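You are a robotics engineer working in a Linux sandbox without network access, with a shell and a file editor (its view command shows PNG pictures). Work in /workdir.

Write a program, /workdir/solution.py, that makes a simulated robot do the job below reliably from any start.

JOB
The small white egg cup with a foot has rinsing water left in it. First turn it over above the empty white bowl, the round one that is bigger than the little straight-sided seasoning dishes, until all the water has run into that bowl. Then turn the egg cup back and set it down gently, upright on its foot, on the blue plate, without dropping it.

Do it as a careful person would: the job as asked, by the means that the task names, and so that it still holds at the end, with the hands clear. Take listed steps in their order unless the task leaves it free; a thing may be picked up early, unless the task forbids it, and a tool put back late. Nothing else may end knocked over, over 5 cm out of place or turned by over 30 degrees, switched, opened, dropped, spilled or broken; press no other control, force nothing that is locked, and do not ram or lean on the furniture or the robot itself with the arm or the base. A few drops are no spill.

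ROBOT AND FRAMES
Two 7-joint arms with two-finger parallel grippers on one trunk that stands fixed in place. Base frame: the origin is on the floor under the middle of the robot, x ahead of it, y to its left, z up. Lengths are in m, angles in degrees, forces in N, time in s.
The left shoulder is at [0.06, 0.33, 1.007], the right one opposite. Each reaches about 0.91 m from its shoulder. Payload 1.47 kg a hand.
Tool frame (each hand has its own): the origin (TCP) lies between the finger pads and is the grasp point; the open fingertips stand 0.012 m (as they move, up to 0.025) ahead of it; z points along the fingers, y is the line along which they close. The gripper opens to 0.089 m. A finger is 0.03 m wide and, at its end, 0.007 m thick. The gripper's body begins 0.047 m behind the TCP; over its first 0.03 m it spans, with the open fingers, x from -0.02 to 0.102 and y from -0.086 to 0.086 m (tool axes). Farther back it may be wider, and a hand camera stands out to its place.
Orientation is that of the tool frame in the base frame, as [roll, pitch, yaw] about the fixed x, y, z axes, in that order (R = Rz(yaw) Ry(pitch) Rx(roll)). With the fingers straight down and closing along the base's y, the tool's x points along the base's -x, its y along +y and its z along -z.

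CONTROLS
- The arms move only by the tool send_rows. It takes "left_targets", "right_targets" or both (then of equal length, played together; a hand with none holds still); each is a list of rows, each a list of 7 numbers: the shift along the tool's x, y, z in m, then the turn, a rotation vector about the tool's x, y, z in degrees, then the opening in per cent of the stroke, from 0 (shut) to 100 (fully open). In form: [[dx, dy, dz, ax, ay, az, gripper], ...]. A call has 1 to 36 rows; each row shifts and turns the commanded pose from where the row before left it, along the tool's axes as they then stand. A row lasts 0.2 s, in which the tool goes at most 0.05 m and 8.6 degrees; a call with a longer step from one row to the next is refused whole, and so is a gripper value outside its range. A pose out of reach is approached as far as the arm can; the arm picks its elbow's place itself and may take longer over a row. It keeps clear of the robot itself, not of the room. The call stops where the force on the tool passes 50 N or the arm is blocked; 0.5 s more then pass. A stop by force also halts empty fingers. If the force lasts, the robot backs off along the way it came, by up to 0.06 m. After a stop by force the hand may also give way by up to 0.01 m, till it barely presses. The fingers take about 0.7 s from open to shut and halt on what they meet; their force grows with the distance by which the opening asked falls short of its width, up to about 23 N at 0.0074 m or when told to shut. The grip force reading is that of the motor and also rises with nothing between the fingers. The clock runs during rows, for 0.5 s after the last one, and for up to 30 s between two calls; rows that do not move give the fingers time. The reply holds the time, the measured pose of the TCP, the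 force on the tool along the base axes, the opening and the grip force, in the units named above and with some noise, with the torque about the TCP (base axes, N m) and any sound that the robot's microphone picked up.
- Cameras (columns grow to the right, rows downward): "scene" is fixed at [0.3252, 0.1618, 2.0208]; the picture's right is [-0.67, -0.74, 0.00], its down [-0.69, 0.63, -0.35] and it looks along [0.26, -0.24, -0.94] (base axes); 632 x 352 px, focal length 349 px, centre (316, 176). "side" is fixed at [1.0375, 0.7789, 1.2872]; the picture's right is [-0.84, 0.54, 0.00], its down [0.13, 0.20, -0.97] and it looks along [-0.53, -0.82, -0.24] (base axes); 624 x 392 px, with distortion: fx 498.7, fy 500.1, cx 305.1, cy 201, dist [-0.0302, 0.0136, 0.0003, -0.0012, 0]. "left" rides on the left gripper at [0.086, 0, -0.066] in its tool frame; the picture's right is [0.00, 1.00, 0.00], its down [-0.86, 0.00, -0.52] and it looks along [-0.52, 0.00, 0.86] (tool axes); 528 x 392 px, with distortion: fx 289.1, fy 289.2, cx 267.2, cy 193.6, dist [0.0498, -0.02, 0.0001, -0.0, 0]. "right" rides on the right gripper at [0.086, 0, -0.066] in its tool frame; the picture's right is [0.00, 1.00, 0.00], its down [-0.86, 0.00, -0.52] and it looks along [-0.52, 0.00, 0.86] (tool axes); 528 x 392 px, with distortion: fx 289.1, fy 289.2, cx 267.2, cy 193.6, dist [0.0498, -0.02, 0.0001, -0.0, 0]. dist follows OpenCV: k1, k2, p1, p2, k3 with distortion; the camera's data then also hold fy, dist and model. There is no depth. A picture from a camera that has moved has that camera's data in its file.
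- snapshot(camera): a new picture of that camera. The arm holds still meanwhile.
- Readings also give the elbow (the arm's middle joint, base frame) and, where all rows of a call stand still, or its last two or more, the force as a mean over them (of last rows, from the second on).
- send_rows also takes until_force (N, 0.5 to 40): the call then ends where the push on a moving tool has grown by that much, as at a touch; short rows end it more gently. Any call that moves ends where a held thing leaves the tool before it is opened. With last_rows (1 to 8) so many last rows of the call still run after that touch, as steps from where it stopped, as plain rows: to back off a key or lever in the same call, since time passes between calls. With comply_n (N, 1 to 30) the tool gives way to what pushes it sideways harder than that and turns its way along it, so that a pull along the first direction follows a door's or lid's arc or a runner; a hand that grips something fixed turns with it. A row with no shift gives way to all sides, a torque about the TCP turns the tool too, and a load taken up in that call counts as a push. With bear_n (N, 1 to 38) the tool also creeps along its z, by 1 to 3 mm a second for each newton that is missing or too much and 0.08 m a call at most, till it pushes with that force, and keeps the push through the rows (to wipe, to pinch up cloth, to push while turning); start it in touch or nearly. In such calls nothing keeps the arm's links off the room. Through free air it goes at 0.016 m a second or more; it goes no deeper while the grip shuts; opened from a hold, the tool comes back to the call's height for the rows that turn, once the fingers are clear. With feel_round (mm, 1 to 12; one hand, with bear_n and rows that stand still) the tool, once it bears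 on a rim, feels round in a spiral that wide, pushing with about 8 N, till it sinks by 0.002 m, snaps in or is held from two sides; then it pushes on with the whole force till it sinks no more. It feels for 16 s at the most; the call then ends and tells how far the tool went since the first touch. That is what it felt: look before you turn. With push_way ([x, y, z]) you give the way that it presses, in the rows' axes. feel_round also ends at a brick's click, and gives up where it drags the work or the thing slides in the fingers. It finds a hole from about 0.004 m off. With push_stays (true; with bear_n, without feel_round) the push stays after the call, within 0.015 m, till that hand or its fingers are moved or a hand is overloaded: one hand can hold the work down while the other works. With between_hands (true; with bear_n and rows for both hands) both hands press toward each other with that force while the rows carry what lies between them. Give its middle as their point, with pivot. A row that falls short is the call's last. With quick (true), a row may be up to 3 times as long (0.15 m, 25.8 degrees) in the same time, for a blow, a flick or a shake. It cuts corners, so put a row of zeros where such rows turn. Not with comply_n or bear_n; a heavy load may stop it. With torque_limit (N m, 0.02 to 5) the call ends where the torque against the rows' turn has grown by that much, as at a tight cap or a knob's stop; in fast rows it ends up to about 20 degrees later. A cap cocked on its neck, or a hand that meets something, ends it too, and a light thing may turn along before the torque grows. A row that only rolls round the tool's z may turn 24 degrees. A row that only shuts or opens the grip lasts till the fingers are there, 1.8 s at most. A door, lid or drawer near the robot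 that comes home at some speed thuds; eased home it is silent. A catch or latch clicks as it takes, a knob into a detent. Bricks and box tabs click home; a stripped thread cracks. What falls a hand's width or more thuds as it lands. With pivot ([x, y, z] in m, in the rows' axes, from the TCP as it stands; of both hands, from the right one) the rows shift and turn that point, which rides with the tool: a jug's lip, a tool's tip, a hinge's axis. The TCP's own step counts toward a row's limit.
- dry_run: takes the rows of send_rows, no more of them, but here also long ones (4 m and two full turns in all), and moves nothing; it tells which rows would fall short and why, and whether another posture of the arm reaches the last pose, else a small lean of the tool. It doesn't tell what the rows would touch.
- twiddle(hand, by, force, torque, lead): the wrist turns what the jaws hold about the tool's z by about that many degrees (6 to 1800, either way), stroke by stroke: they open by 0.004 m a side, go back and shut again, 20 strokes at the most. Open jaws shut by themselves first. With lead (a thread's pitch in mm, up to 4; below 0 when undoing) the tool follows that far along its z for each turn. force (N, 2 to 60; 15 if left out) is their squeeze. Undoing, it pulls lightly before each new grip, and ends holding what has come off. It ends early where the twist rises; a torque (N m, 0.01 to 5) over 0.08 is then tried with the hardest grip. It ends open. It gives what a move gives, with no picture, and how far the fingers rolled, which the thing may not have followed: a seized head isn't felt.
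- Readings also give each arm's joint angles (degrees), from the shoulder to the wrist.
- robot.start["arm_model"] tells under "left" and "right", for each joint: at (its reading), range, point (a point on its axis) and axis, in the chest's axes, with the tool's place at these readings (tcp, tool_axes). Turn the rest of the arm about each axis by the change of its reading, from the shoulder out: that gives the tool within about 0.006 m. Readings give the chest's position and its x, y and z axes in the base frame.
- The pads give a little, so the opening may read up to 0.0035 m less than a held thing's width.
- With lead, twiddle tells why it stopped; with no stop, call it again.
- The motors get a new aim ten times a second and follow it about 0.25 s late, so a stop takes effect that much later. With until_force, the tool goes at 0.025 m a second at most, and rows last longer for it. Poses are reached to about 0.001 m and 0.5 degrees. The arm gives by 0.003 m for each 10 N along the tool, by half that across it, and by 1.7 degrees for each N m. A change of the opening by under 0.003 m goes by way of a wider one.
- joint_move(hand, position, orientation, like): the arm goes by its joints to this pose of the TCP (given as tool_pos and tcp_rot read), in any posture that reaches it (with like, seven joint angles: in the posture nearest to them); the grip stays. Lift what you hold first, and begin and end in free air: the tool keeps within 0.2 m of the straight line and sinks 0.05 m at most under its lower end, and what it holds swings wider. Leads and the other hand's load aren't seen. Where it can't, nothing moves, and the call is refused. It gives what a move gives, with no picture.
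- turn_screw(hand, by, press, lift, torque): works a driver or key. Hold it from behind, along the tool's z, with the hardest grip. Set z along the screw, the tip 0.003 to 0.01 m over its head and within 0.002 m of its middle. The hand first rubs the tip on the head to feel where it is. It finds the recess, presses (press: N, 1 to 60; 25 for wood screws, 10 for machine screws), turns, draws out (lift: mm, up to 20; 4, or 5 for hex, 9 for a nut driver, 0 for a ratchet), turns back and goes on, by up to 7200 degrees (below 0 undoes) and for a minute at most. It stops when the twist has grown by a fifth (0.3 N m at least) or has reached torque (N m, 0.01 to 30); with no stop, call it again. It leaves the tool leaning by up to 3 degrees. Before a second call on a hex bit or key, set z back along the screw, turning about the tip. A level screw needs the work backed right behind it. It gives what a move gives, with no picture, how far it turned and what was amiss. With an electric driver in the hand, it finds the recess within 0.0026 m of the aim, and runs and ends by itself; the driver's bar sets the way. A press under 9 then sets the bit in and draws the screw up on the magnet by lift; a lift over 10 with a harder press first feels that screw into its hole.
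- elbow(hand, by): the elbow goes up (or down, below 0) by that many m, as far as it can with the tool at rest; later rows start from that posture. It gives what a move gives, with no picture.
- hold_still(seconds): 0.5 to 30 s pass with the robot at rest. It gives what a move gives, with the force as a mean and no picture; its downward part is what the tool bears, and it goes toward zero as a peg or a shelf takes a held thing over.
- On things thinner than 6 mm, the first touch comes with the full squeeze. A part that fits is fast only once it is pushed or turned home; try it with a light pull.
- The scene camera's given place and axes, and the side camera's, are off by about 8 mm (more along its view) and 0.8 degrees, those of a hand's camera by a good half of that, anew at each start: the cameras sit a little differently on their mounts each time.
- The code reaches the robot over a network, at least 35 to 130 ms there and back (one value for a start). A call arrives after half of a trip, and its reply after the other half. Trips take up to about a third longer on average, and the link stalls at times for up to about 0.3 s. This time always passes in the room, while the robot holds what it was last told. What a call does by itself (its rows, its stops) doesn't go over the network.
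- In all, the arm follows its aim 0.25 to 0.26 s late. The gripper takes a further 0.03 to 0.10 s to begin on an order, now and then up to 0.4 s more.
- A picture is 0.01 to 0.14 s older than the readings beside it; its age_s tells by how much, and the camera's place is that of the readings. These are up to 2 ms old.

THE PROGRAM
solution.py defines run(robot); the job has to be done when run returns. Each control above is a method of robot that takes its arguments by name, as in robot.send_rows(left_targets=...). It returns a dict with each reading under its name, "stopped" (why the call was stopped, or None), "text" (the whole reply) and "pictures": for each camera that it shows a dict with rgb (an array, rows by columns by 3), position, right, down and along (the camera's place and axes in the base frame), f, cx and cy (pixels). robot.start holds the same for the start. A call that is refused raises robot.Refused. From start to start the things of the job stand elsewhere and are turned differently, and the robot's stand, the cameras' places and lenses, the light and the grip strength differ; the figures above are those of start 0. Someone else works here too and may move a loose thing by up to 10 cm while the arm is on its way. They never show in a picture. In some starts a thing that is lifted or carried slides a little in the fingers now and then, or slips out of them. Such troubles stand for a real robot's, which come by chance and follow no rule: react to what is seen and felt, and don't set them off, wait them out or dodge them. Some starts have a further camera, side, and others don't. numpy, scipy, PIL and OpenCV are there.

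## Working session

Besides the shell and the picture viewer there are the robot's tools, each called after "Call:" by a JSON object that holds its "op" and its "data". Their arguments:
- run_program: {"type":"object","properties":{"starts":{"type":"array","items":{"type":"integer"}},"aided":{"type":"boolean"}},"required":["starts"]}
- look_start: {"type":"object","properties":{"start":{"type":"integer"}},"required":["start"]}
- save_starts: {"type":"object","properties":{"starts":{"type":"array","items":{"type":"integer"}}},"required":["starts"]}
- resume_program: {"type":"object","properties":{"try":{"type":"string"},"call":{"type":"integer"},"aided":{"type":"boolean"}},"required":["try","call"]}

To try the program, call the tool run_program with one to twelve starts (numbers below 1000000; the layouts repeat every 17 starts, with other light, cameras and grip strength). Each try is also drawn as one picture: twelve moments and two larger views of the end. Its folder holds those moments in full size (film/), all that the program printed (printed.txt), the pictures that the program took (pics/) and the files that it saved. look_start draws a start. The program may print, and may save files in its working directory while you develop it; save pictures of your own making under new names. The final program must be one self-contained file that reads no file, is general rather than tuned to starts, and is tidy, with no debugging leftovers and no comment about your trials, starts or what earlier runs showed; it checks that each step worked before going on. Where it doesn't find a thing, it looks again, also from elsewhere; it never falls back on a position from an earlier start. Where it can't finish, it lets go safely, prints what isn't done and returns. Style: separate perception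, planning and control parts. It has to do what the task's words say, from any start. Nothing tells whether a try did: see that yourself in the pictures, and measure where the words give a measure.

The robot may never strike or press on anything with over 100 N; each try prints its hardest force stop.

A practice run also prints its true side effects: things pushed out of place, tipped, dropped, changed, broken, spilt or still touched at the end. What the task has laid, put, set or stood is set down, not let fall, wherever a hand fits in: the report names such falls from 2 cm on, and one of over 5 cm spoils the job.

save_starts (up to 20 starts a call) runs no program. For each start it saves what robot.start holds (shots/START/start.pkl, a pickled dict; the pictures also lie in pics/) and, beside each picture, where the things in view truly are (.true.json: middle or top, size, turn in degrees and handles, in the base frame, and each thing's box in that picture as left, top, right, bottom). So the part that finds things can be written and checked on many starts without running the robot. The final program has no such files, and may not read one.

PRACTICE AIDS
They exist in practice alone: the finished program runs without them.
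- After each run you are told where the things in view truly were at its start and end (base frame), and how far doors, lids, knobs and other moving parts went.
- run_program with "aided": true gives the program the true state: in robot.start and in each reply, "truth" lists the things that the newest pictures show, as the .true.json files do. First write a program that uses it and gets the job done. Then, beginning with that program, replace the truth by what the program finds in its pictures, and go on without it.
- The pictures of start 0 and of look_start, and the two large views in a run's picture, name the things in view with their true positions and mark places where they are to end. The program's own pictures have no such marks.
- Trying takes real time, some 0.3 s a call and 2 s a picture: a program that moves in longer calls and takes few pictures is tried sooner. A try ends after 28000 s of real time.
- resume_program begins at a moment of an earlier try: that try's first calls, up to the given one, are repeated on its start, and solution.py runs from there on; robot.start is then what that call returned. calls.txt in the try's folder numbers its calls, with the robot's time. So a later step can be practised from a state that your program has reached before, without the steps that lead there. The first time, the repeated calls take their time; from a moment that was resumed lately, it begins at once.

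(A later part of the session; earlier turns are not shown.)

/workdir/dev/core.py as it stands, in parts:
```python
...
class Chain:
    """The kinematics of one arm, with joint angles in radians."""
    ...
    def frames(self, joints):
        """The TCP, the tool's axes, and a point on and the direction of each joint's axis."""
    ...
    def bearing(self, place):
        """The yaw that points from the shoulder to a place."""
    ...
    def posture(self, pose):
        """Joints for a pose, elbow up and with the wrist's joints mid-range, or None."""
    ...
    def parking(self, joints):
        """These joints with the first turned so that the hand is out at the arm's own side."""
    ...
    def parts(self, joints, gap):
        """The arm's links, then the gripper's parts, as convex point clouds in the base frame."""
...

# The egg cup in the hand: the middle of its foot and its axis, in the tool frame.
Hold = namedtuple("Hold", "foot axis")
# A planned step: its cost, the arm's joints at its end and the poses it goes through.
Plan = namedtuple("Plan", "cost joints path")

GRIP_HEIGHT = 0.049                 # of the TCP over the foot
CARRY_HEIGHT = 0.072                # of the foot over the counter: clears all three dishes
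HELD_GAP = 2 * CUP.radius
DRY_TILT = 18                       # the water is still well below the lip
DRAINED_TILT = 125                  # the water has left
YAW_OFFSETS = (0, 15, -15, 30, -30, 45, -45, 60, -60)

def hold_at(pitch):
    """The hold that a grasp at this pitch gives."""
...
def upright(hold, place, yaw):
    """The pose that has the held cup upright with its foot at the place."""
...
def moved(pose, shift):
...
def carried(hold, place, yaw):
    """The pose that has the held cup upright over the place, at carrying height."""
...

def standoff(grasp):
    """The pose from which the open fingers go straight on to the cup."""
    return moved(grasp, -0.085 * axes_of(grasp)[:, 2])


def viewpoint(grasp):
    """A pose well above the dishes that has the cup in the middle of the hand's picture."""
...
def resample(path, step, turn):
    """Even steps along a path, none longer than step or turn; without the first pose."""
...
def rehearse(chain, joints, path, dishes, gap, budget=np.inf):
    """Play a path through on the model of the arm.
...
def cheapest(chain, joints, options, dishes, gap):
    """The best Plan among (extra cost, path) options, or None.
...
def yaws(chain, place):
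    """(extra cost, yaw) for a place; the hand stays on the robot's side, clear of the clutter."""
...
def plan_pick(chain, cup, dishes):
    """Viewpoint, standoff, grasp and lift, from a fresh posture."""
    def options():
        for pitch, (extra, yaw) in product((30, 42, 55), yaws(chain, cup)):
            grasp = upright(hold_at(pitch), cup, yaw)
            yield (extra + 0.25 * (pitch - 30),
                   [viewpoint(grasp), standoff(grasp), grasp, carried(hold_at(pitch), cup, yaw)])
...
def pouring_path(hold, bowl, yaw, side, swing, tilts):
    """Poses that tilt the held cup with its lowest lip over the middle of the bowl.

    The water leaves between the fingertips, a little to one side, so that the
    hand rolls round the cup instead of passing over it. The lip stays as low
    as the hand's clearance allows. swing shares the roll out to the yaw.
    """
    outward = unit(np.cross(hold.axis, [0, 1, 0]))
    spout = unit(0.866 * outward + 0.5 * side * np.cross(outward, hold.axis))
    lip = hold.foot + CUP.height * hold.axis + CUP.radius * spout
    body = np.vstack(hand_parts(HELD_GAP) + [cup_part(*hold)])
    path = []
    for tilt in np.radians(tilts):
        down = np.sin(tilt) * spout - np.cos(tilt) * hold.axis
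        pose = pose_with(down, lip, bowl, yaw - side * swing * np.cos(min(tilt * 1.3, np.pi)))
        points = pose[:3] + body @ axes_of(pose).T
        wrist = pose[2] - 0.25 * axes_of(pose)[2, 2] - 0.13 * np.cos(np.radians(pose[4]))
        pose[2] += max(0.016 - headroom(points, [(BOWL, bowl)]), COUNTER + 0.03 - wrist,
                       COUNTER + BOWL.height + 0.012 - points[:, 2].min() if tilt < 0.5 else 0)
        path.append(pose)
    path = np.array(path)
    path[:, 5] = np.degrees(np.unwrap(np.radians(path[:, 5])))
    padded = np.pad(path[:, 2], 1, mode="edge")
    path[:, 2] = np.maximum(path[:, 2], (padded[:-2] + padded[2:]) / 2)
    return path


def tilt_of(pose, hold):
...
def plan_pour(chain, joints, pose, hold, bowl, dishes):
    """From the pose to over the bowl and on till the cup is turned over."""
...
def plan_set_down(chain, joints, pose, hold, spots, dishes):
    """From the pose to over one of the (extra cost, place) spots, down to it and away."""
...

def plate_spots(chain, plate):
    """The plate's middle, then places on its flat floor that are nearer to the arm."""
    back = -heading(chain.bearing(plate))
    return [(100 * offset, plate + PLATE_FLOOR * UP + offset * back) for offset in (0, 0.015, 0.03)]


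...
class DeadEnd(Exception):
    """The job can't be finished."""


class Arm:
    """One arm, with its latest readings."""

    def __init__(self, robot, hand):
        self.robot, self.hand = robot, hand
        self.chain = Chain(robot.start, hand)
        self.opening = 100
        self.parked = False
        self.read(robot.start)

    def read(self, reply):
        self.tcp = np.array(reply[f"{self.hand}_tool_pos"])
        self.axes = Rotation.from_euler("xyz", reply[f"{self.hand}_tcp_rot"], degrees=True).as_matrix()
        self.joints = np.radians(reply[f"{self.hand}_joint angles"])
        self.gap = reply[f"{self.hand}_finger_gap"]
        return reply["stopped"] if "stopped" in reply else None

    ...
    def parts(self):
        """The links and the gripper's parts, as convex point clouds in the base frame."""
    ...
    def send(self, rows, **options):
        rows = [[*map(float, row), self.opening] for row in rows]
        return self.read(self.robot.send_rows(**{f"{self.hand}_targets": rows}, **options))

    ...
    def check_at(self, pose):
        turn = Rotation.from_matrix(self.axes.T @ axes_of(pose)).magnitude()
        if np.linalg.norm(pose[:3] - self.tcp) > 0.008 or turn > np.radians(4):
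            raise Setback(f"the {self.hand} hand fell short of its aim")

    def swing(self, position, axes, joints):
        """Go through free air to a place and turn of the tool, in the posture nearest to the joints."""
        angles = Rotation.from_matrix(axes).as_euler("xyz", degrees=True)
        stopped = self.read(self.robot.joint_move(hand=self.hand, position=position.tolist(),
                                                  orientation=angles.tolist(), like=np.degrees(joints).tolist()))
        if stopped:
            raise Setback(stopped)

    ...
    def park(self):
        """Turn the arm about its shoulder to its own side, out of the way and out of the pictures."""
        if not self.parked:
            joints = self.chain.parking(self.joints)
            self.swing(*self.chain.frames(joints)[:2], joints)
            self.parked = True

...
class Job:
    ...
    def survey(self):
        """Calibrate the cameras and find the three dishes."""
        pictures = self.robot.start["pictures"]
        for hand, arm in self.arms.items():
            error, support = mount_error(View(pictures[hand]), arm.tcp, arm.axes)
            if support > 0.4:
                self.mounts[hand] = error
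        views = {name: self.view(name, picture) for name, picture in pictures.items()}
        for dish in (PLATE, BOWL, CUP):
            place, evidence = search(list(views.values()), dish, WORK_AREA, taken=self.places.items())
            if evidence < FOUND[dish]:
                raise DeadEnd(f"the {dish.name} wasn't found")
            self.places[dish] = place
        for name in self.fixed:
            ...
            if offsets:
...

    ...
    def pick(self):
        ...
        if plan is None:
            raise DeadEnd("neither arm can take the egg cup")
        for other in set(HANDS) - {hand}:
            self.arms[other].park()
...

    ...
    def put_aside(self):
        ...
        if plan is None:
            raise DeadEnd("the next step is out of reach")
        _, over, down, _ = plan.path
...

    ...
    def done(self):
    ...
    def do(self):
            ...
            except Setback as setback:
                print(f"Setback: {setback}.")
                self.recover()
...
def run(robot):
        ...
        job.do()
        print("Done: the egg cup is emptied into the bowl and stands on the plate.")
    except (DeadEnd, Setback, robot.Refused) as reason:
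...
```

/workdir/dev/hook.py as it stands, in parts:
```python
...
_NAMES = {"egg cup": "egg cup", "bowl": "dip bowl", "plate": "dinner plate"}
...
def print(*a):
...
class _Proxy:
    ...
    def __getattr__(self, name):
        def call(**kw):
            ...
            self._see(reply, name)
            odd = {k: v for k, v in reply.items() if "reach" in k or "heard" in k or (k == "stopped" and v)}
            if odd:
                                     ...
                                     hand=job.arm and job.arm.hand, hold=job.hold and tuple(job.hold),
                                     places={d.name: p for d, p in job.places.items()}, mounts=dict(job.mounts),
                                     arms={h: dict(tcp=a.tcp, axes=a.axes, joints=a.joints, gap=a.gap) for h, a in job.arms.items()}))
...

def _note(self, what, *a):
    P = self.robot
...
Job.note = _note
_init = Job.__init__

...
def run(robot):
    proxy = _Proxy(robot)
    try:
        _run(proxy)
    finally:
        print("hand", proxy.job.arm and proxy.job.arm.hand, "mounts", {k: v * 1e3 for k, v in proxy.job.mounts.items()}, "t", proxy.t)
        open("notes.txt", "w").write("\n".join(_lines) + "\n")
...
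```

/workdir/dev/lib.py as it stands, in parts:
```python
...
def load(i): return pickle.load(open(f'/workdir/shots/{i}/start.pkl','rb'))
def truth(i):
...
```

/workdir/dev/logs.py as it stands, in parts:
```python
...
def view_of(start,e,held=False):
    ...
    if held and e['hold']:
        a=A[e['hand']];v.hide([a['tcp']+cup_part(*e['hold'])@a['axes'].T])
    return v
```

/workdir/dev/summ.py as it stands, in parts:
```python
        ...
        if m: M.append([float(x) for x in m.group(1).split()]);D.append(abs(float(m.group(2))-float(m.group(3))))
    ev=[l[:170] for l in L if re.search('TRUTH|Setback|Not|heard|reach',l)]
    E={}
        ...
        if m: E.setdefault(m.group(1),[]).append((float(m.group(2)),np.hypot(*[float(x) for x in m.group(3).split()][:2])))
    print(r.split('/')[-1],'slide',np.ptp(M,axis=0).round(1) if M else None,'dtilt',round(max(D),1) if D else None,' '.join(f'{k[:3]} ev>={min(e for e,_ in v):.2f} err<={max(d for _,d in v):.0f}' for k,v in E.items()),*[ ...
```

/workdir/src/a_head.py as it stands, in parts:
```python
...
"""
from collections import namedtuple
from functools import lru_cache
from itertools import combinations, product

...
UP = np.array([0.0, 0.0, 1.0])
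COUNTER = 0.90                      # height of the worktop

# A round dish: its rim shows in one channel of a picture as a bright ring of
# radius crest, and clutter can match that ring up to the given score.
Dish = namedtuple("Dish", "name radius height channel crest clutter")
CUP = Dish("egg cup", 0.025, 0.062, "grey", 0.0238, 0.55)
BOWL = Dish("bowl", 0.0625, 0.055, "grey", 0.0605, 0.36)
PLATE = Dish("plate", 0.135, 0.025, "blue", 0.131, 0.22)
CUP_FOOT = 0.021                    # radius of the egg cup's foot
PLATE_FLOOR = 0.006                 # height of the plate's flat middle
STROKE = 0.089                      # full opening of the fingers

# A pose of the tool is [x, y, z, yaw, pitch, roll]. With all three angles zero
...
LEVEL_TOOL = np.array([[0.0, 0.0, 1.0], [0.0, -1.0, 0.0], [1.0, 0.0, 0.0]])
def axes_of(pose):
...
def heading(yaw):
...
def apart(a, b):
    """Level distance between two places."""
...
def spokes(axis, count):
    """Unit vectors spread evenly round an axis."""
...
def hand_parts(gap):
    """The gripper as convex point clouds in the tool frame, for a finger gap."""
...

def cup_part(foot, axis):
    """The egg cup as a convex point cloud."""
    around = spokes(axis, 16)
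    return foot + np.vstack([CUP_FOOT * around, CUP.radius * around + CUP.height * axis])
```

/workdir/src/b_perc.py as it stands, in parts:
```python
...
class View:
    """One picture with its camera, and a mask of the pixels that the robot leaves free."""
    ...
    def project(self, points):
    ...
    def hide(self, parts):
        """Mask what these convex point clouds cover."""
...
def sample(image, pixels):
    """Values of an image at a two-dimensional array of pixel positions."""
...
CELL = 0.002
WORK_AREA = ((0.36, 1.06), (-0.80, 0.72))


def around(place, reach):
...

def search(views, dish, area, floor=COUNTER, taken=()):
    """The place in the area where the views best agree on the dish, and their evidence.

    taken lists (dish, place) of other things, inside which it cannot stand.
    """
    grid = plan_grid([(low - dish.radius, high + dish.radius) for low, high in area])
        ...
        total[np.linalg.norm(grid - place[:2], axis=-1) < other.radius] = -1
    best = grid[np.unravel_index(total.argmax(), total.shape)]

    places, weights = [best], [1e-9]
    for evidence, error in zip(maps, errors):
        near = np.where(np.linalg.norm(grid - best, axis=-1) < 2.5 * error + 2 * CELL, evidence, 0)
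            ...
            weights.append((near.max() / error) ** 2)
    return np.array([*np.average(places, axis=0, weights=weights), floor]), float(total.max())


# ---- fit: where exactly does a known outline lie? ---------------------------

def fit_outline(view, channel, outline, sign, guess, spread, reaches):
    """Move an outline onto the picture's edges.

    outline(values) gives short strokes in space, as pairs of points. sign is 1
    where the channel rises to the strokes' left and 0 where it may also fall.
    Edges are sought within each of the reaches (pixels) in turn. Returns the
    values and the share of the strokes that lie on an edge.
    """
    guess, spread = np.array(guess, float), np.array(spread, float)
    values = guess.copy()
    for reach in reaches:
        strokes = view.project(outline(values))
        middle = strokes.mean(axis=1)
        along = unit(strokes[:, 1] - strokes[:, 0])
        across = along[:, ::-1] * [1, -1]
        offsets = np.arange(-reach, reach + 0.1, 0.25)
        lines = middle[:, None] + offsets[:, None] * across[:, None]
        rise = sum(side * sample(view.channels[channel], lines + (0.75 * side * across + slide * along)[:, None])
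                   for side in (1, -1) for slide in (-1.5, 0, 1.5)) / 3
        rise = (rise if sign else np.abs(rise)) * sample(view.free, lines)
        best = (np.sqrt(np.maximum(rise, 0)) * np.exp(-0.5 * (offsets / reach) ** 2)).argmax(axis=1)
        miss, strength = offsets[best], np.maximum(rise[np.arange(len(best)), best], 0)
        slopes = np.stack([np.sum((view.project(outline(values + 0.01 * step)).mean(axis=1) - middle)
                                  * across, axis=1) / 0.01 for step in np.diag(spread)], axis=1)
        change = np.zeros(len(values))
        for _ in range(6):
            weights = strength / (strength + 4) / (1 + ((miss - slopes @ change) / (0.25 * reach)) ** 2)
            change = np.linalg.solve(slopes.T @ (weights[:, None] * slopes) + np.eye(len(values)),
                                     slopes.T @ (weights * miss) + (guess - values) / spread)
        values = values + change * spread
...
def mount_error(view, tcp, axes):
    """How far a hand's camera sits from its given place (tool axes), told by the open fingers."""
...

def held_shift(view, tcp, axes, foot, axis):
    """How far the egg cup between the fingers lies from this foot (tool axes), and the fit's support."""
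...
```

```bash
cd /workdir; python3 - <<'EOF'
p='src/a_head.py';s=open(p).read()
s=s.replace('''from collections import namedtuple
''','''from collections import namedtuple
from contextlib import suppress
''')
s=s.replace('''def cup_part(foot, axis):
    """The egg cup as a convex point cloud."""
    around = spokes(axis, 16)
    return foot + np.vstack([CUP_FOOT * around, CUP.radius * around + CUP.height * axis])
''','''# The egg cup in the hand: the middle of its foot and its axis, in the tool frame.
Hold = namedtuple("Hold", "foot axis")


def cup_part(hold):
    """The held egg cup as a convex point cloud in the tool frame."""
    outward = spokes(hold.axis, 16)
    return hold.foot + np.vstack([CUP_FOOT * outward, CUP.radius * outward + CUP.height * hold.axis])
''')
s=s.replace('''# A round dish: its rim shows in one channel of a picture as a bright ring of
# radius crest, and clutter can match that ring up to the given score.''','''# A round dish: its rim shows in one channel of a picture as a bright ring of
# radius crest, and clutter can match that ring up to the given score.''')
open(p,'w').write(s)

p='src/b_perc.py';s=open(p).read()
s=s.replace('''WORK_AREA = ((0.36, 1.06), (-0.80, 0.72))
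''','''WORK_AREA = ((0.36, 1.06), (-0.80, 0.72))
ENOUGH = 0.12                       # evidence at which a dish counts as seen
''')
s=s.replace('''def search(views, dish, area, floor=COUNTER, taken=()):
    """The place in the area where the views best agree on the dish, and their evidence.

    taken lists (dish, place) of other things, inside which it cannot stand.
    """''','''def search(views, dish, area, floor=COUNTER, taken=()):
    """The place in the area where the views best agree on the dish, or None.

    taken lists (dish, place) of other things, inside which it cannot stand.
    """''')
s=s.replace('''    best = grid[np.unravel_index(total.argmax(), total.shape)]

    places, weights = [best], [1e-9]
''','''    if total.max() < ENOUGH:
        return None
    best = grid[np.unravel_index(total.argmax(), total.shape)]

    places, weights = [best], [1e-9]
''')
s=s.replace('''    return np.array([*np.average(places, axis=0, weights=weights), floor]), float(total.max())
''','''    return np.array([*np.average(places, axis=0, weights=weights), floor])


class Layout:
    """Where the three dishes stand, as last seen."""

    def __init__(self):
        self.places = {}

    def obstacles(self):
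        return [(dish, place) for dish, place in self.places.items() if dish is not CUP]

    def on_plate(self, place):
        return PLATE in self.places and apart(place, self.places[PLATE]) < PLATE_FLAT

    def update(self, views, dish, anywhere=False):
        """Search the views near the dish's last place, or anywhere. Returns whether it was seen."""
        last = self.places.get(dish)
        area = WORK_AREA if anywhere or last is None else around(last, 0.13)
        taken = [(other, place) for other, place in self.obstacles()
                 if (other is BOWL if dish is CUP else other is not dish)]
        place = search(views, dish, area, taken=taken)
        if place is not None and dish is CUP and self.on_plate(place):
            place = search(views, dish, around(place, 0.02), COUNTER + PLATE_FLOOR)
        if place is not None:
            self.places[dish] = place
        return place is not None

    def offset_of(self, view):
        """The shift of a fixed camera that makes it agree with the known places."""
        pairs = [(place, search([view], dish, around(place, 0.04))) for dish, place in self.places.items()]
        offsets = [place - seen for place, seen in pairs if seen is not None]
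        return np.mean(offsets, axis=0) if offsets else np.zeros(3)
''')
s=s[:s.index('def held_shift')]+'''def rim_points(hold, count):
    """Points round the outside of the held cup's rim, in the tool frame."""
    return hold.foot + (CUP.height - 0.0018) * hold.axis + (CUP.radius - 0.0002) * spokes(hold.axis, count)


def rings(view, rims, scales):
    """Log brightness along outlines (rows of pixels), shrunk or grown about their middles."""
    light = np.log(view.channels["grey"] + 10)
    middles = rims.mean(axis=1, keepdims=True)
    return np.array([sample(light, middles + scale * (rims - middles)) for scale in scales])


def held_shift(view, tcp, axes, hold):
    """How far the cup between the fingers lies from this hold (tool axes), and the fit's support."""
    along, across = np.arange(-0.024, 0.024, 0.0012), np.arange(-0.0072, 0.0073, 0.0012)
    shifts = np.array(list(product(along, across, along)))
    rims = view.project(tcp + (rim_points(hold, 36) + shifts[:, None]) @ axes.T)
    wall, crest, outside = rings(view, rims, (0.84, 0.955, 1.035))
    border, ridge = np.maximum(crest - outside, 0), crest - wall
    score = (border / (border + 0.6) + 0.08 * ridge / (np.abs(ridge) + 0.08)) * sample(view.free, rims)
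    points = rim_points(hold, 72)
    strokes = np.stack([points, np.roll(points, -1, axis=0)], axis=1)
    return fit_outline(view, "grey", lambda shift: tcp + (strokes + shift) @ axes.T, 0,
                       shifts[score.mean(axis=1).argmax()], np.full(3, 0.002), (3, 3, 2.5))


def waterline(view, tcp, axes, hold):
    """How sharp a line runs round the inside of the held cup; a drained one is shaded softly."""
    rim = view.project(tcp + rim_points(hold, 72) @ axes.T)
    inside = rings(view, rim[None], np.linspace(0.40, 0.84, 17))
    return float(np.median(np.abs(np.diff(inside, 2, axis=0)).max(axis=0)))
'''
open(p,'w').write(s)

p='src/a_head.py';s=open(p).read()
s=s.replace('''PLATE_FLOOR = 0.006                 # height of the plate's flat middle
''','''PLATE_FLOOR = 0.006                 # height of the plate's flat middle
PLATE_FLAT = 0.045                  # how far from that middle the egg cup still stands flat
''')
open(p,'w').write(s)

p='src/c_plan.py';s=open(p).read()
s=s.replace('''# The egg cup in the hand: the middle of its foot and its axis, in the tool frame.
Hold = namedtuple("Hold", "foot axis")
''','')
s=s.replace("cup_part(*hold)","cup_part(hold)")
s=s.replace('''def standoff(grasp):
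    """The pose from which the open fingers go straight on to the cup."""
    return moved(grasp, -0.085 * axes_of(grasp)[:, 2])
''','''def standoff(grasp, distance=0.085):
    """A pose from which the open fingers go straight on to the cup."""
    return moved(grasp, -distance * axes_of(grasp)[:, 2])
''')
s=s[:s.index('def plate_spots')]+'''def plan_lookout(chain, joints, pose, hold, place, dishes):
    """To a viewpoint over the place: from the pose, or without joints from a fresh posture."""
    views = [(extra, viewpoint(upright(hold, place, yaw))) for extra, yaw in yaws(chain, place)]
    options = [(extra, [moved(view, 0.01 * UP) if joints is None else pose, view]) for extra, view in views]
    return cheapest(chain, joints, options, dishes, STROKE)


def plate_spots(chain, plate):
    """The plate's middle, then places on its flat floor that are nearer to the arm."""
    back = -heading(chain.bearing(plate))
    return [(100 * offset, plate + PLATE_FLOOR * UP + offset * back) for offset in (0, 0.015, 0.03)]


def counter_spots(layout):
    """Free places on the counter, between those known to lie on it, the most central first."""
    lines = [np.linspace(a, b, 25) for a, b in combinations(layout.places.values(), 2)]
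    spots = []
    for x, y, _ in sorted(np.vstack(lines), key=lambda spot: abs(spot[1])):
        spot = np.array([x, y, COUNTER])
        if (all(apart(spot, place) > dish.radius + 0.06 for dish, place in layout.obstacles())
                and all(apart(spot, other) > 0.045 for other in spots)):
            spots.append(spot)
    return spots[:6]


def choose_arm(chains, cup, layout, emptied):
    """The hand that gets furthest with the job from this place of the cup, and its Plan for the pick.

    The Plan's cost is that of all the steps, with a large one for each step out of reach.
    """
    dishes, best = layout.obstacles(), (None, None)
    for hand, chain in chains.items():
        pick = last = plan_pick(chain, cup, dishes)
        if pick is None:
            continue
        cost, pose, hold = pick.cost, pick.path[-1], hold_at(pick.path[-1][4])
        if not emptied:
            last = plan_pour(chain, pick.joints, pose, hold, layout.places[BOWL], dishes)
            cost += last.cost if last else OUT_OF_REACH
            pose = last.path[1] if last else None
        if last:
            last = plan_set_down(chain, last.joints, pose, hold, plate_spots(chain, layout.places[PLATE]), dishes)
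        cost += last.cost if last else OUT_OF_REACH
        if best[1] is None or cost < best[1].cost:
            best = hand, pick._replace(cost=cost)
    return best
'''
s=s.replace('''YAW_OFFSETS = (0,''','''OUT_OF_REACH = 100                  # cost of a step that an arm can't do
YAW_OFFSETS = (0,''')
open(p,'w').write(s)
EOF
cat > src/d_ctrl.py <<'EOF'


# =============================================================================
# Control
# =============================================================================

HANDS = ("right", "left")
MAX_ROWS = 36
MAX_STEPS = 20
MOVED = 0.018                       # a dish this far from where it was has been moved
SLID = 0.005                        # a held cup this far from where it was has slid
LOOKOUTS = [np.array([0.72, y, COUNTER]) for y in (-0.05, -0.40, 0.30)]


class Setback(Exception):
    """A step didn't work out: get clear, look again and go on."""


class DeadEnd(Exception):
    """The job can't be finished."""


class Arm:
    """One arm, with its latest readings."""

    def __init__(self, robot, hand):
        self.robot, self.hand = robot, hand
        self.chain = Chain(robot.start, hand)
        self.opening = 100
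        self.parked = False
        self.read(robot.start)

    def read(self, reply):
        """Take the readings from a reply. Returns why the call was stopped, if it was."""
        self.tcp = np.array(reply[f"{self.hand}_tool_pos"])
        self.axes = Rotation.from_euler("xyz", reply[f"{self.hand}_tcp_rot"], degrees=True).as_matrix()
        self.joints = np.radians(reply[f"{self.hand}_joint angles"])
        self.gap = reply[f"{self.hand}_finger_gap"]
        return reply.get("stopped")

    @property
    def pose(self):
        return np.r_[self.tcp, Rotation.from_matrix(self.axes @ LEVEL_TOOL.T).as_euler("ZYX", degrees=True)]

    def grips_cup(self):
        return self.opening == 0 and HELD_GAP - 0.012 < self.gap < HELD_GAP + 0.006

    def to_base(self, points):
        return self.tcp + points @ self.axes.T

    def links(self):
        return self.chain.parts(self.joints, STROKE)[:4]

    def gripper(self):
        return [self.to_base(part) for part in hand_parts(round(self.gap, 3))]

    def send(self, rows, **options):
        rows = [[*map(float, row), self.opening] for row in rows]
        return self.read(self.robot.send_rows(**{f"{self.hand}_targets": rows}, **options))

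    def check_at(self, pose):
        turn = Rotation.from_matrix(self.axes.T @ axes_of(pose)).magnitude()
        if np.linalg.norm(pose[:3] - self.tcp) > 0.008 or turn > np.radians(3):
            raise Setback(f"the {self.hand} hand fell short of its aim")

    def play(self, path, step, turn, **options):
        """Go through the poses in even rows. Returns why the arm was stopped, if it was."""
        here = self.pose
        here[5] += 360 * round((path[0][5] - here[5]) / 360)
        poses = resample(np.vstack([here, *path]), step, turn)
        for first in range(0, len(poses), MAX_ROWS):
            tcp, axes, rows = self.tcp, self.axes, []
            for pose in poses[first:first + MAX_ROWS]:
                turn_by = Rotation.from_matrix(axes.T @ axes_of(pose)).as_rotvec(degrees=True)
                rows.append(np.r_[axes.T @ (pose[:3] - tcp), turn_by])
                tcp, axes = pose[:3], axes_of(pose)
            stopped = self.send(rows, **options)
            if stopped:
                return stopped
            self.check_at(pose)
        return None

    def follow(self, path, step=0.012, turn=4):
        stopped = self.play(path, step, turn)
        if stopped:
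            raise Setback(stopped)

    def touch_down(self, pose):
        """Sink slowly to a little under the pose. Returns whether something was met."""
        return bool(self.play([moved(pose, -0.015 * UP)], 0.002, 4, until_force=2.5))

    def swing(self, position, axes, joints):
        """Go through free air to a place and turn of the tool, in the posture nearest to the joints."""
        angles = Rotation.from_matrix(axes).as_euler("xyz", degrees=True)
        stopped = self.read(self.robot.joint_move(hand=self.hand, position=position.tolist(),
                                                  orientation=angles.tolist(), like=np.degrees(joints).tolist()))
        if stopped:
            raise Setback(stopped)

    def swing_to(self, pose):
        self.parked = False
        self.swing(pose[:3], axes_of(pose), self.chain.posture(pose))
        self.check_at(pose)

    def park(self):
        """Draw the hand in and turn the arm to its own side, out of the way and out of the pictures."""
        if self.parked:
            return
        excess = apart(self.tcp, self.chain.shoulder) - 0.55
        if excess > 0:
            self.follow([moved(self.pose, -excess * heading(self.chain.bearing(self.tcp)))], 0.03)
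        joints = self.chain.parking(self.joints)
        self.swing(*self.chain.frames(joints)[:2], joints)
        self.parked = True

    def grip(self, opening):
        self.opening = opening
        self.send([np.zeros(6)])

    def wait(self, seconds):
        self.read(self.robot.hold_still(seconds=seconds))


class Cameras:
    """Takes pictures and sets each camera's mounting error right."""

    def __init__(self, robot, arms):
        self.robot, self.arms = robot, arms
        self.fixed = [name for name in robot.start["pictures"] if name not in HANDS]
        self.errors = {name: np.zeros(3) for name in robot.start["pictures"]}

    def picture(self, name):
        return self.robot.snapshot(camera=name)["pictures"][name]

    def calibrate(self, hand, picture):
        """Find a hand camera's error from a picture that shows its fingers fully open."""
        error, support = mount_error(View(picture), self.arms[hand].tcp, self.arms[hand].axes)
        if support > 0.5:
            self.errors[hand] = error

    def view(self, name, picture):
        if name in HANDS:
            return View(picture, self.arms[name].axes @ self.errors[name], slack=0.008)
        return View(picture, self.errors[name])

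    def masked_view(self, name, picture):
        view = self.view(name, picture)
        for hand, arm in self.arms.items():
            view.hide(arm.gripper() if hand == name else arm.gripper() + arm.links())
        return view


class Job:
    """The steps of the job, and how far it has come."""

    def __init__(self, robot):
        self.robot = robot
        self.arms = {hand: Arm(robot, hand) for hand in HANDS}
        self.chains = {hand: arm.chain for hand, arm in self.arms.items()}
        self.cameras = Cameras(robot, self.arms)
        self.layout = Layout()
        self.arm = self.arms[HANDS[0]]      # the arm at work
        self.hold = None                    # how it holds the cup, if it does
        self.fullest = 0.0                  # the sharpest waterline seen in the cup
        self.turned_over = self.emptied = self.placed = False

    # ---- looking ------------------------------------------------------------

    def survey(self):
        """Calibrate the cameras and find the three dishes."""
        cameras, pictures = self.cameras, self.robot.start["pictures"]
        for hand in HANDS:
            cameras.calibrate(hand, pictures[hand])
        views = {name: cameras.masked_view(name, picture) for name, picture in pictures.items()}
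        unseen = [dish for dish in (PLATE, BOWL, CUP) if not self.layout.update(list(views.values()), dish)]
        for name in cameras.fixed:
            cameras.errors[name] = self.layout.offset_of(views[name])
        for dish in unseen:
            self.find(dish)

    def look(self, *dishes, anywhere=False):
        """Take new pictures and update the dishes' places. Returns whether the last dish was seen."""
        arm = self.arm
        views = [self.cameras.masked_view(name, self.cameras.picture(name))
                 for name in (arm.hand, *self.cameras.fixed)]
        if self.hold:
            for view in views:
                view.hide([arm.to_base(cup_part(self.hold))])
        return [self.layout.update(views, dish, anywhere) for dish in dishes][-1]

    def confirm(self, *dishes):
        """Make sure that the last of the dishes is still where it was. Returns its small correction."""
        dish = dishes[-1]
        before = self.layout.places[dish]
        if not self.look(*dishes):
            raise Setback(f"the {dish.name} isn't in sight")
        if apart(self.layout.places[dish], before) > MOVED:
            raise Setback(f"the {dish.name} isn't where it was")
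        return self.layout.places[dish] - before

    def find(self, dish):
        """Look for a dish from here, then from above its last place and from along the counter."""
        if self.look(dish):
            return
        last = [self.layout.places[dish]] if dish in self.layout.places else []
        for place in last + LOOKOUTS:
            if self.go_to_lookout(place) and self.look(dish, anywhere=True):
                return
        raise DeadEnd(f"the {dish.name} isn't standing anywhere in sight")

    def go_to_lookout(self, place):
        """Bring a hand's camera over the place. Returns whether that could be done."""
        dishes = self.layout.obstacles()
        if self.hold:
            arm = self.arm
            plan = plan_lookout(arm.chain, arm.joints, arm.pose, self.hold, place, dishes)
            if plan:
                arm.follow(plan.path[1:])
        else:
            hand = min(HANDS, key=lambda name: apart(place, self.chains[name].shoulder))
            plan = plan_lookout(self.chains[hand], None, None, hold_at(PITCHES[0]), place, dishes)
            if plan:
                self.bring_in(hand, plan.path[0])
        return plan is not None

    def look_into_cup(self, hold):
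        """The hold as the hand's camera shows it, or None, and the waterline in the cup."""
        arm = self.arm
        view = self.cameras.view(arm.hand, self.cameras.picture(arm.hand))
        shift, support = held_shift(view, arm.tcp, arm.axes, hold)
        seen = hold._replace(foot=hold.foot + shift) if support > 0.5 else None
        return seen, waterline(view, arm.tcp, arm.axes, seen or hold)

    def check_hold(self):
        """Make sure that the cup is still in the fingers as it was. Returns its waterline."""
        if not self.arm.grips_cup():
            raise Setback("the egg cup isn't in the fingers")
        seen, line = self.look_into_cup(self.hold)
        self.fullest = max(self.fullest, line)
        slide = (seen.foot - self.hold.foot) * [1, 0, 1] if seen else np.zeros(3)
        if np.linalg.norm(slide) > SLID:
            self.hold = self.hold._replace(foot=self.hold.foot + slide)
            raise Setback("the egg cup has slid in the fingers")
        return line

    # ---- the steps ----------------------------------------------------------

    def bring_in(self, hand, pose):
        """Put this hand to work at a pose over the counter, with the other arm out of its way."""
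        for other in HANDS:
            if other != hand:
                self.arms[other].park()
        self.arm = self.arms[hand]
        self.arm.swing_to(pose)
        self.cameras.calibrate(hand, self.cameras.picture(hand))

    def pick(self):
        """Close in on the cup by stages, looking before each, then grasp and lift it."""
        places = self.layout.places
        hand, plan = choose_arm(self.chains, places[CUP], self.layout, self.emptied)
        if plan is None:
            raise DeadEnd("neither arm can take the egg cup")
        self.bring_in(hand, plan.path[0])
        arm, yaw, hold = self.arm, plan.path[0][3], hold_at(plan.path[0][4])
        for distance, step in ((0.085, 0.025), (0.05, 0.012), (0.0, 0.012)):
            self.confirm(PLATE, BOWL, CUP)
            grasp = upright(hold, places[CUP], yaw)
            path = [arm.pose, standoff(grasp, distance), grasp]
            if not rehearse(arm.chain, arm.joints, path, self.layout.obstacles(), STROKE):
                raise Setback("the way to the egg cup isn't clear")
            arm.follow(path[1:2], step)
        seen, _ = self.look_into_cup(hold)
        if seen is None or np.linalg.norm(seen.foot - hold.foot) > 0.009:
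            raise Setback("the egg cup isn't between the fingers")
        arm.grip(0)
        self.hold = hold
        self.check_hold()
        arm.follow([carried(hold, places[CUP], yaw)], 0.01)
        self.check_hold()

    def pour(self):
        """Carry the cup to the bowl, turn it over there and turn it back."""
        arm, hold = self.arm, self.hold
        self.look(PLATE, BOWL)
        plan = plan_pour(arm.chain, arm.joints, arm.pose, hold, self.layout.places[BOWL], self.layout.obstacles())
        if plan is None:
            self.pass_on()
            return
        path = plan.path[1:]
        tilts = np.array([tilt_of(pose, hold) for pose in path])
        dry, drained = np.searchsorted(tilts, [DRY_TILT, DRAINED_TILT]) + 1
        arm.follow(path[:1])
        self.check_hold()
        try:
            arm.follow(path[1:dry], turn=3)
            self.check_hold()
            path[dry:, :3] += self.confirm(BOWL)
            arm.follow(path[dry:drained], 0.02, 4)
            with suppress(Setback):         # by now it does no harm to fall short
                arm.follow(path[drained:], 0.02, 5)
            arm.wait(2)
        finally:
            reached = np.abs(tilts - tilt_of(arm.pose, hold)).argmin()
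            arm.follow(path[reached::-1], 0.02, 5 if reached >= dry else 3)
        again, self.turned_over = self.turned_over, True
        self.emptied = self.check_hold() < 0.6 * self.fullest or again

    def set_on_plate(self):
        arm = self.arm
        self.look(BOWL, PLATE)
        spots = plate_spots(arm.chain, self.layout.places[PLATE])
        plan = plan_set_down(arm.chain, arm.joints, arm.pose, self.hold, spots, self.layout.obstacles())
        if plan is None:
            self.pass_on()
            return
        _, over, down, _ = plan.path
        arm.follow([over], 0.018)
        self.check_hold()
        self.set_down(moved(down, self.confirm(PLATE)))
        self.find(CUP)

    def pass_on(self):
        """Stand the cup on the counter, where a new grasp gets further with the job."""
        plans = [(choose_arm(self.chains, spot, self.layout, self.emptied)[1], spot)
                 for spot in counter_spots(self.layout)]
        bound = OUT_OF_REACH * (1 if self.emptied else 2)
        self.set_on_counter([(plan.cost, spot) for plan, spot in plans if plan and plan.cost < bound])
        self.find(CUP)

    def set_on_counter(self, spots):
        arm = self.arm
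        plan = plan_set_down(arm.chain, arm.joints, arm.pose, self.hold, spots, self.layout.obstacles())
        if plan is None:
            raise DeadEnd("the next step is out of reach")
        _, over, down, _ = plan.path
        arm.follow([over])
        self.check_hold()
        self.set_down(down)

    def set_down(self, down):
        """Lower the cup till its foot touches, let go and draw the hand back."""
        arm = self.arm
        arm.follow([moved(down, 0.02 * UP)])
        for allowed in (0.005, 0.005, 0.012):
            if not arm.touch_down(down):
                raise Setback("the egg cup's foot met nothing")
            if arm.tcp[2] - down[2] < allowed:
                break
        else:
            raise Setback("the egg cup met something on its way down")
        self.layout.places[CUP] = arm.to_base(self.hold.foot)
        arm.grip(100)
        self.hold = None
        arm.follow([standoff(arm.pose)])
        arm.follow([viewpoint(down)], 0.025)

    # ---- setbacks -----------------------------------------------------------

    def get_clear(self):
        """Bring a held cup upright to carrying height, or an empty hand up over the dishes."""
        arm = self.arm
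        if self.hold and not arm.grips_cup():
            self.layout.places[CUP] = arm.to_base(self.hold.foot)
            self.hold = None
        if self.hold:
            arm.follow([carried(self.hold, arm.to_base(self.hold.foot), arm.pose[3])], 0.01, 3)
        else:
            arm.grip(100)
            arm.follow([moved(arm.pose, max(COUNTER + 0.22 - arm.tcp[2], 0.001) * UP)], 0.02)

    def regroup(self):
        self.get_clear()
        self.find(CUP if not self.hold else PLATE if self.emptied else BOWL)

    def let_go(self):
        """Stand a held cup on the counter and get the hand clear."""
        for _ in range(3):
            with suppress(Setback, DeadEnd, self.robot.Refused):
                self.get_clear()
                if self.hold:
                    self.set_on_counter(list(enumerate(counter_spots(self.layout))))
                return

    # ---- the whole ----------------------------------------------------------

    def do(self):
        self.survey()
        set_back = False
        for _ in range(MAX_STEPS):
            try:
                if set_back:
                    self.regroup()
                    set_back = False
                if self.hold and self.emptied:
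                    self.set_on_plate()
                elif self.hold:
                    self.pour()
                elif self.emptied and self.layout.on_plate(self.layout.places[CUP]):
                    return
                else:
                    self.pick()
            except (Setback, self.robot.Refused) as setback:
                print(f"Setback: {setback}.")
                set_back = True
        raise DeadEnd("there were too many setbacks")

    def left_undone(self):
        steps = ["the egg cup isn't standing on the plate"]
        if not self.emptied:
            steps.insert(0, "the water isn't in the bowl")
        if self.hold:
            steps.append("it is still held, for want of a safe place")
        return "; ".join(steps)


def run(robot):
    job = Job(robot)
    try:
        job.do()
        print("Done: the egg cup is emptied into the bowl and stands on the plate.")
    except (DeadEnd, Setback, robot.Refused) as reason:
        job.let_go()
        print(f"Not done, as {reason}: {job.left_undone()}.")
EOF
python3 - <<'EOF'
p='/workdir/src/c_plan.py';s=open(p).read()
s=s.replace('''YAW_OFFSETS = (0,''','''PITCHES = (30, 42, 55)              # of the grasp; the flattest suits the pour best
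YAW_OFFSETS = (0,''').replace("product((30, 42, 55), yaws","product(PITCHES, yaws").replace("0.25 * (pitch - 30)","0.25 * (pitch - PITCHES[0])")
open(p,'w').write(s)
p='/workdir/src/d_ctrl.py';s=open(p).read()
s=s.replace("self.turned_over = self.emptied = self.placed = False","self.turned_over = self.emptied = False")
open(p,'w').write(s)
p='/workdir/dev/hook.py';s=open(p).read()
a=s.index('def _note');b=s.index('_init = Job.__init__')
s=s[:a]+'''_P = None


def _head(what):
    return f"{_P.n:3} {_P.t:5.1f} {what}"


_update = Layout.update


def _update2(self, views, dish, anywhere=False):
    ok = _update(self, views, dish, anywhere)
    t = _P.truth.get(_NAMES[dish.name])
    if ok:
        place = self.places[dish]
        print(_head("look"), f"{dish.name:8} ev 1", ((place - t["centre"])[:2] if t else place) * 1e3)
    else:
        print(_head("UNSEEN"), dish.name, anywhere)
    return ok


Layout.update = _update2
_into = Job.look_into_cup


def _into2(self, hold):
    seen, line = _into(self, hold)
    arm, t = self.arm, _P.truth.get("egg cup")
    out = f"gap {arm.gap*1e3:.1f} line {line:.2f} " + (f"mid {(seen.foot + 0.031 * seen.axis) * 1e3}" if seen else "UNSEEN")
    if t:
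        out += f" | true mid {arm.axes.T @ (np.array(t['centre']) - arm.tcp)*1e3} tilt {t.get('tilt')} nominal {tilt_of(arm.pose, hold):.1f}"
    print(_head("hold" if self.hold else "open"), out)
    return seen, line


Job.look_into_cup = _into2
_touch = Arm.touch_down


def _touch2(self, pose):
    met = _touch(self, pose)
    print(_head("touch"), met, (self.tcp - pose[:3]) * 1e3)
    return met


Arm.touch_down = _touch2
'''+s[b:]
s=s.replace("job.places.items()}, mounts=dict(job.mounts)","job.layout.places.items()}, mounts=dict(job.cameras.errors)").replace("proxy.job.mounts","proxy.job.cameras.errors")
s=s.replace("    proxy = _Proxy(robot)\n","    global _P\n    proxy = _P = _Proxy(robot)\n")
s=s.replace('''if "reach" in k or "heard" in k or (k == "stopped" and v)}''','''if "reach" in k or "heard" in k or (k == "stopped" and v and "as was asked" not in v)}''')
open(p,'w').write(s)
p='/workdir/dev/summ.py';s=open(p).read()
s=s.replace("TRUTH|Setback|Not|heard|reach","TRUTH|Setback|Not|heard|reach|UNSEEN egg|UNSEEN$|UNSEEN \\\\||stopped")
s=s.replace("ev>={min(e for e,_ in v):.2f} ","")
s=s.replace("    ev=[l[:170]","    S=np.array([[float(x) for x in m.group(1).split()] for m in (re.search(r'hold gap \\S+ line \\S+ mid \\[(.*?)\\]',l) for l in L) if m] or [[0,0,0]])\n    ev=[l[:170]")
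s=s.replace("print(r.split('/')[-1],'slide',","print(r.split('/')[-1],'seen',np.abs(S-[-15.6,0,9]).max(0).round(1),'slide',")
s=s.replace("for k,v in E.items())","for k,v in E.items() if M)")
open(p,'w').write(s)
EOF
sed -i "s/cup_part(\*e\['hold'\])/cup_part(Hold(*e['hold']))/" dev/logs.py
python3 dev/build.py hook.py; python3 -m pyflakes dev/core.py 2>&1 | head; cd dev; cat > t_rand.py <<'EOF'
from core import *
import lib,sys,time
np.set_printoptions(precision=2,suppress=True,linewidth=200)
rng=np.random.default_rng(int(sys.argv[1]));C={}
for k in range(int(sys.argv[2])):
    i=rng.integers(17);s=lib.load(i);T=lib.truth(i)
    P={d:np.array([*T[n][:2],.9]) for d,n in((CUP,'egg cup'),(BOWL,'dip bowl'),(PLATE,'dinner plate'))}
    while True:
        Q={d:p+heading(rng.uniform(0,360))*rng.uniform(0,.1)*(1 if d is CUP or rng.random()<.6 else 0) for d,p in P.items()}
        if all(apart(Q[a],Q[b])>a.radius+b.radius+.01 for a,b in combinations(Q,2)) and min(q[0]-d.radius*.7 for d,q in Q.items())>.5: break
    L=Layout();L.places=Q;chains={h:Chain(s,h) for h in HANDS};t0=time.time()
    h,p=choose_arm(chains,Q[CUP],L,False)
    kind='nopick' if p is None else ['direct','noplate','nopour'][int(p.cost//100)]
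    if kind in('noplate','nopour'):
        em=kind=='noplate';pl=[(choose_arm(chains,sp,L,em)[1],sp) for sp in counter_spots(L)]
        sp=[(q.cost,x) for q,x in pl if q and q.cost<(100 if em else 200)]
        ok=plan_set_down(chains[h],p.joints,p.path[-1],hold_at(p.path[-1][4]),sp,L.obstacles())
        kind+='-relay' if ok else '-FAIL'
    C[kind]=C.get(kind,0)+1
    if kind not in('direct','noplate-relay') or p.path[0][4]>31: print(i,kind,h,*[q[:2] for q in Q.values()],p and p.path[0][3:5],p and round(p.cost),f'{time.time()-t0:.0f}s')
print(C)
EOF
(OMP_NUM_THREADS=1 python3 t_rand.py 0 100 > o0.txt 2>&1 & OMP_NUM_THREADS=1 python3 t_rand.py 1 100 >o1.txt 2>&1; wait); cat o0.txt o1.txt
```

```text
python3.13: No module named pyflakes
8 nopour-relay left [ 0.58 -0.04] [ 0.65 -0.21] [0.66 0.28] [-35.25  30.  ] 201 15s
8 nopour-relay left [ 0.59 -0.04] [ 0.65 -0.21] [0.66 0.28] [-34.9  30. ] 201 14s
8 nopour-relay left [ 0.6  -0.03] [ 0.65 -0.21] [0.69 0.32] [-34.12  30.  ] 201 15s
1 noplate-FAIL right [ 0.56 -0.1 ] [ 0.63 -0.01] [0.76 0.3 ] [24.17 30.  ] 109 1s
4 direct left [ 0.72 -0.14] [ 0.59 -0.15] [0.62 0.25] [-35.19  55.  ] 19 3s
8 nopour-relay left [ 0.58 -0.05] [ 0.65 -0.21] [0.65 0.28] [-36.29  30.  ] 201 14s
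{'direct': 89, 'nopour-relay': 4, 'noplate-relay': 6, 'noplate-FAIL': 1}
8 nopour-relay left [ 0.58 -0.09] [ 0.65 -0.21] [0.65 0.28] [-38.67  30.  ] 201 14s
3 nopour-relay left [ 0.62 -0.14] [ 0.62 -0.25] [0.6  0.29] [-70.31  30.  ] 202 9s
{'direct': 89, 'noplate-relay': 9, 'nopour-relay': 2}
```

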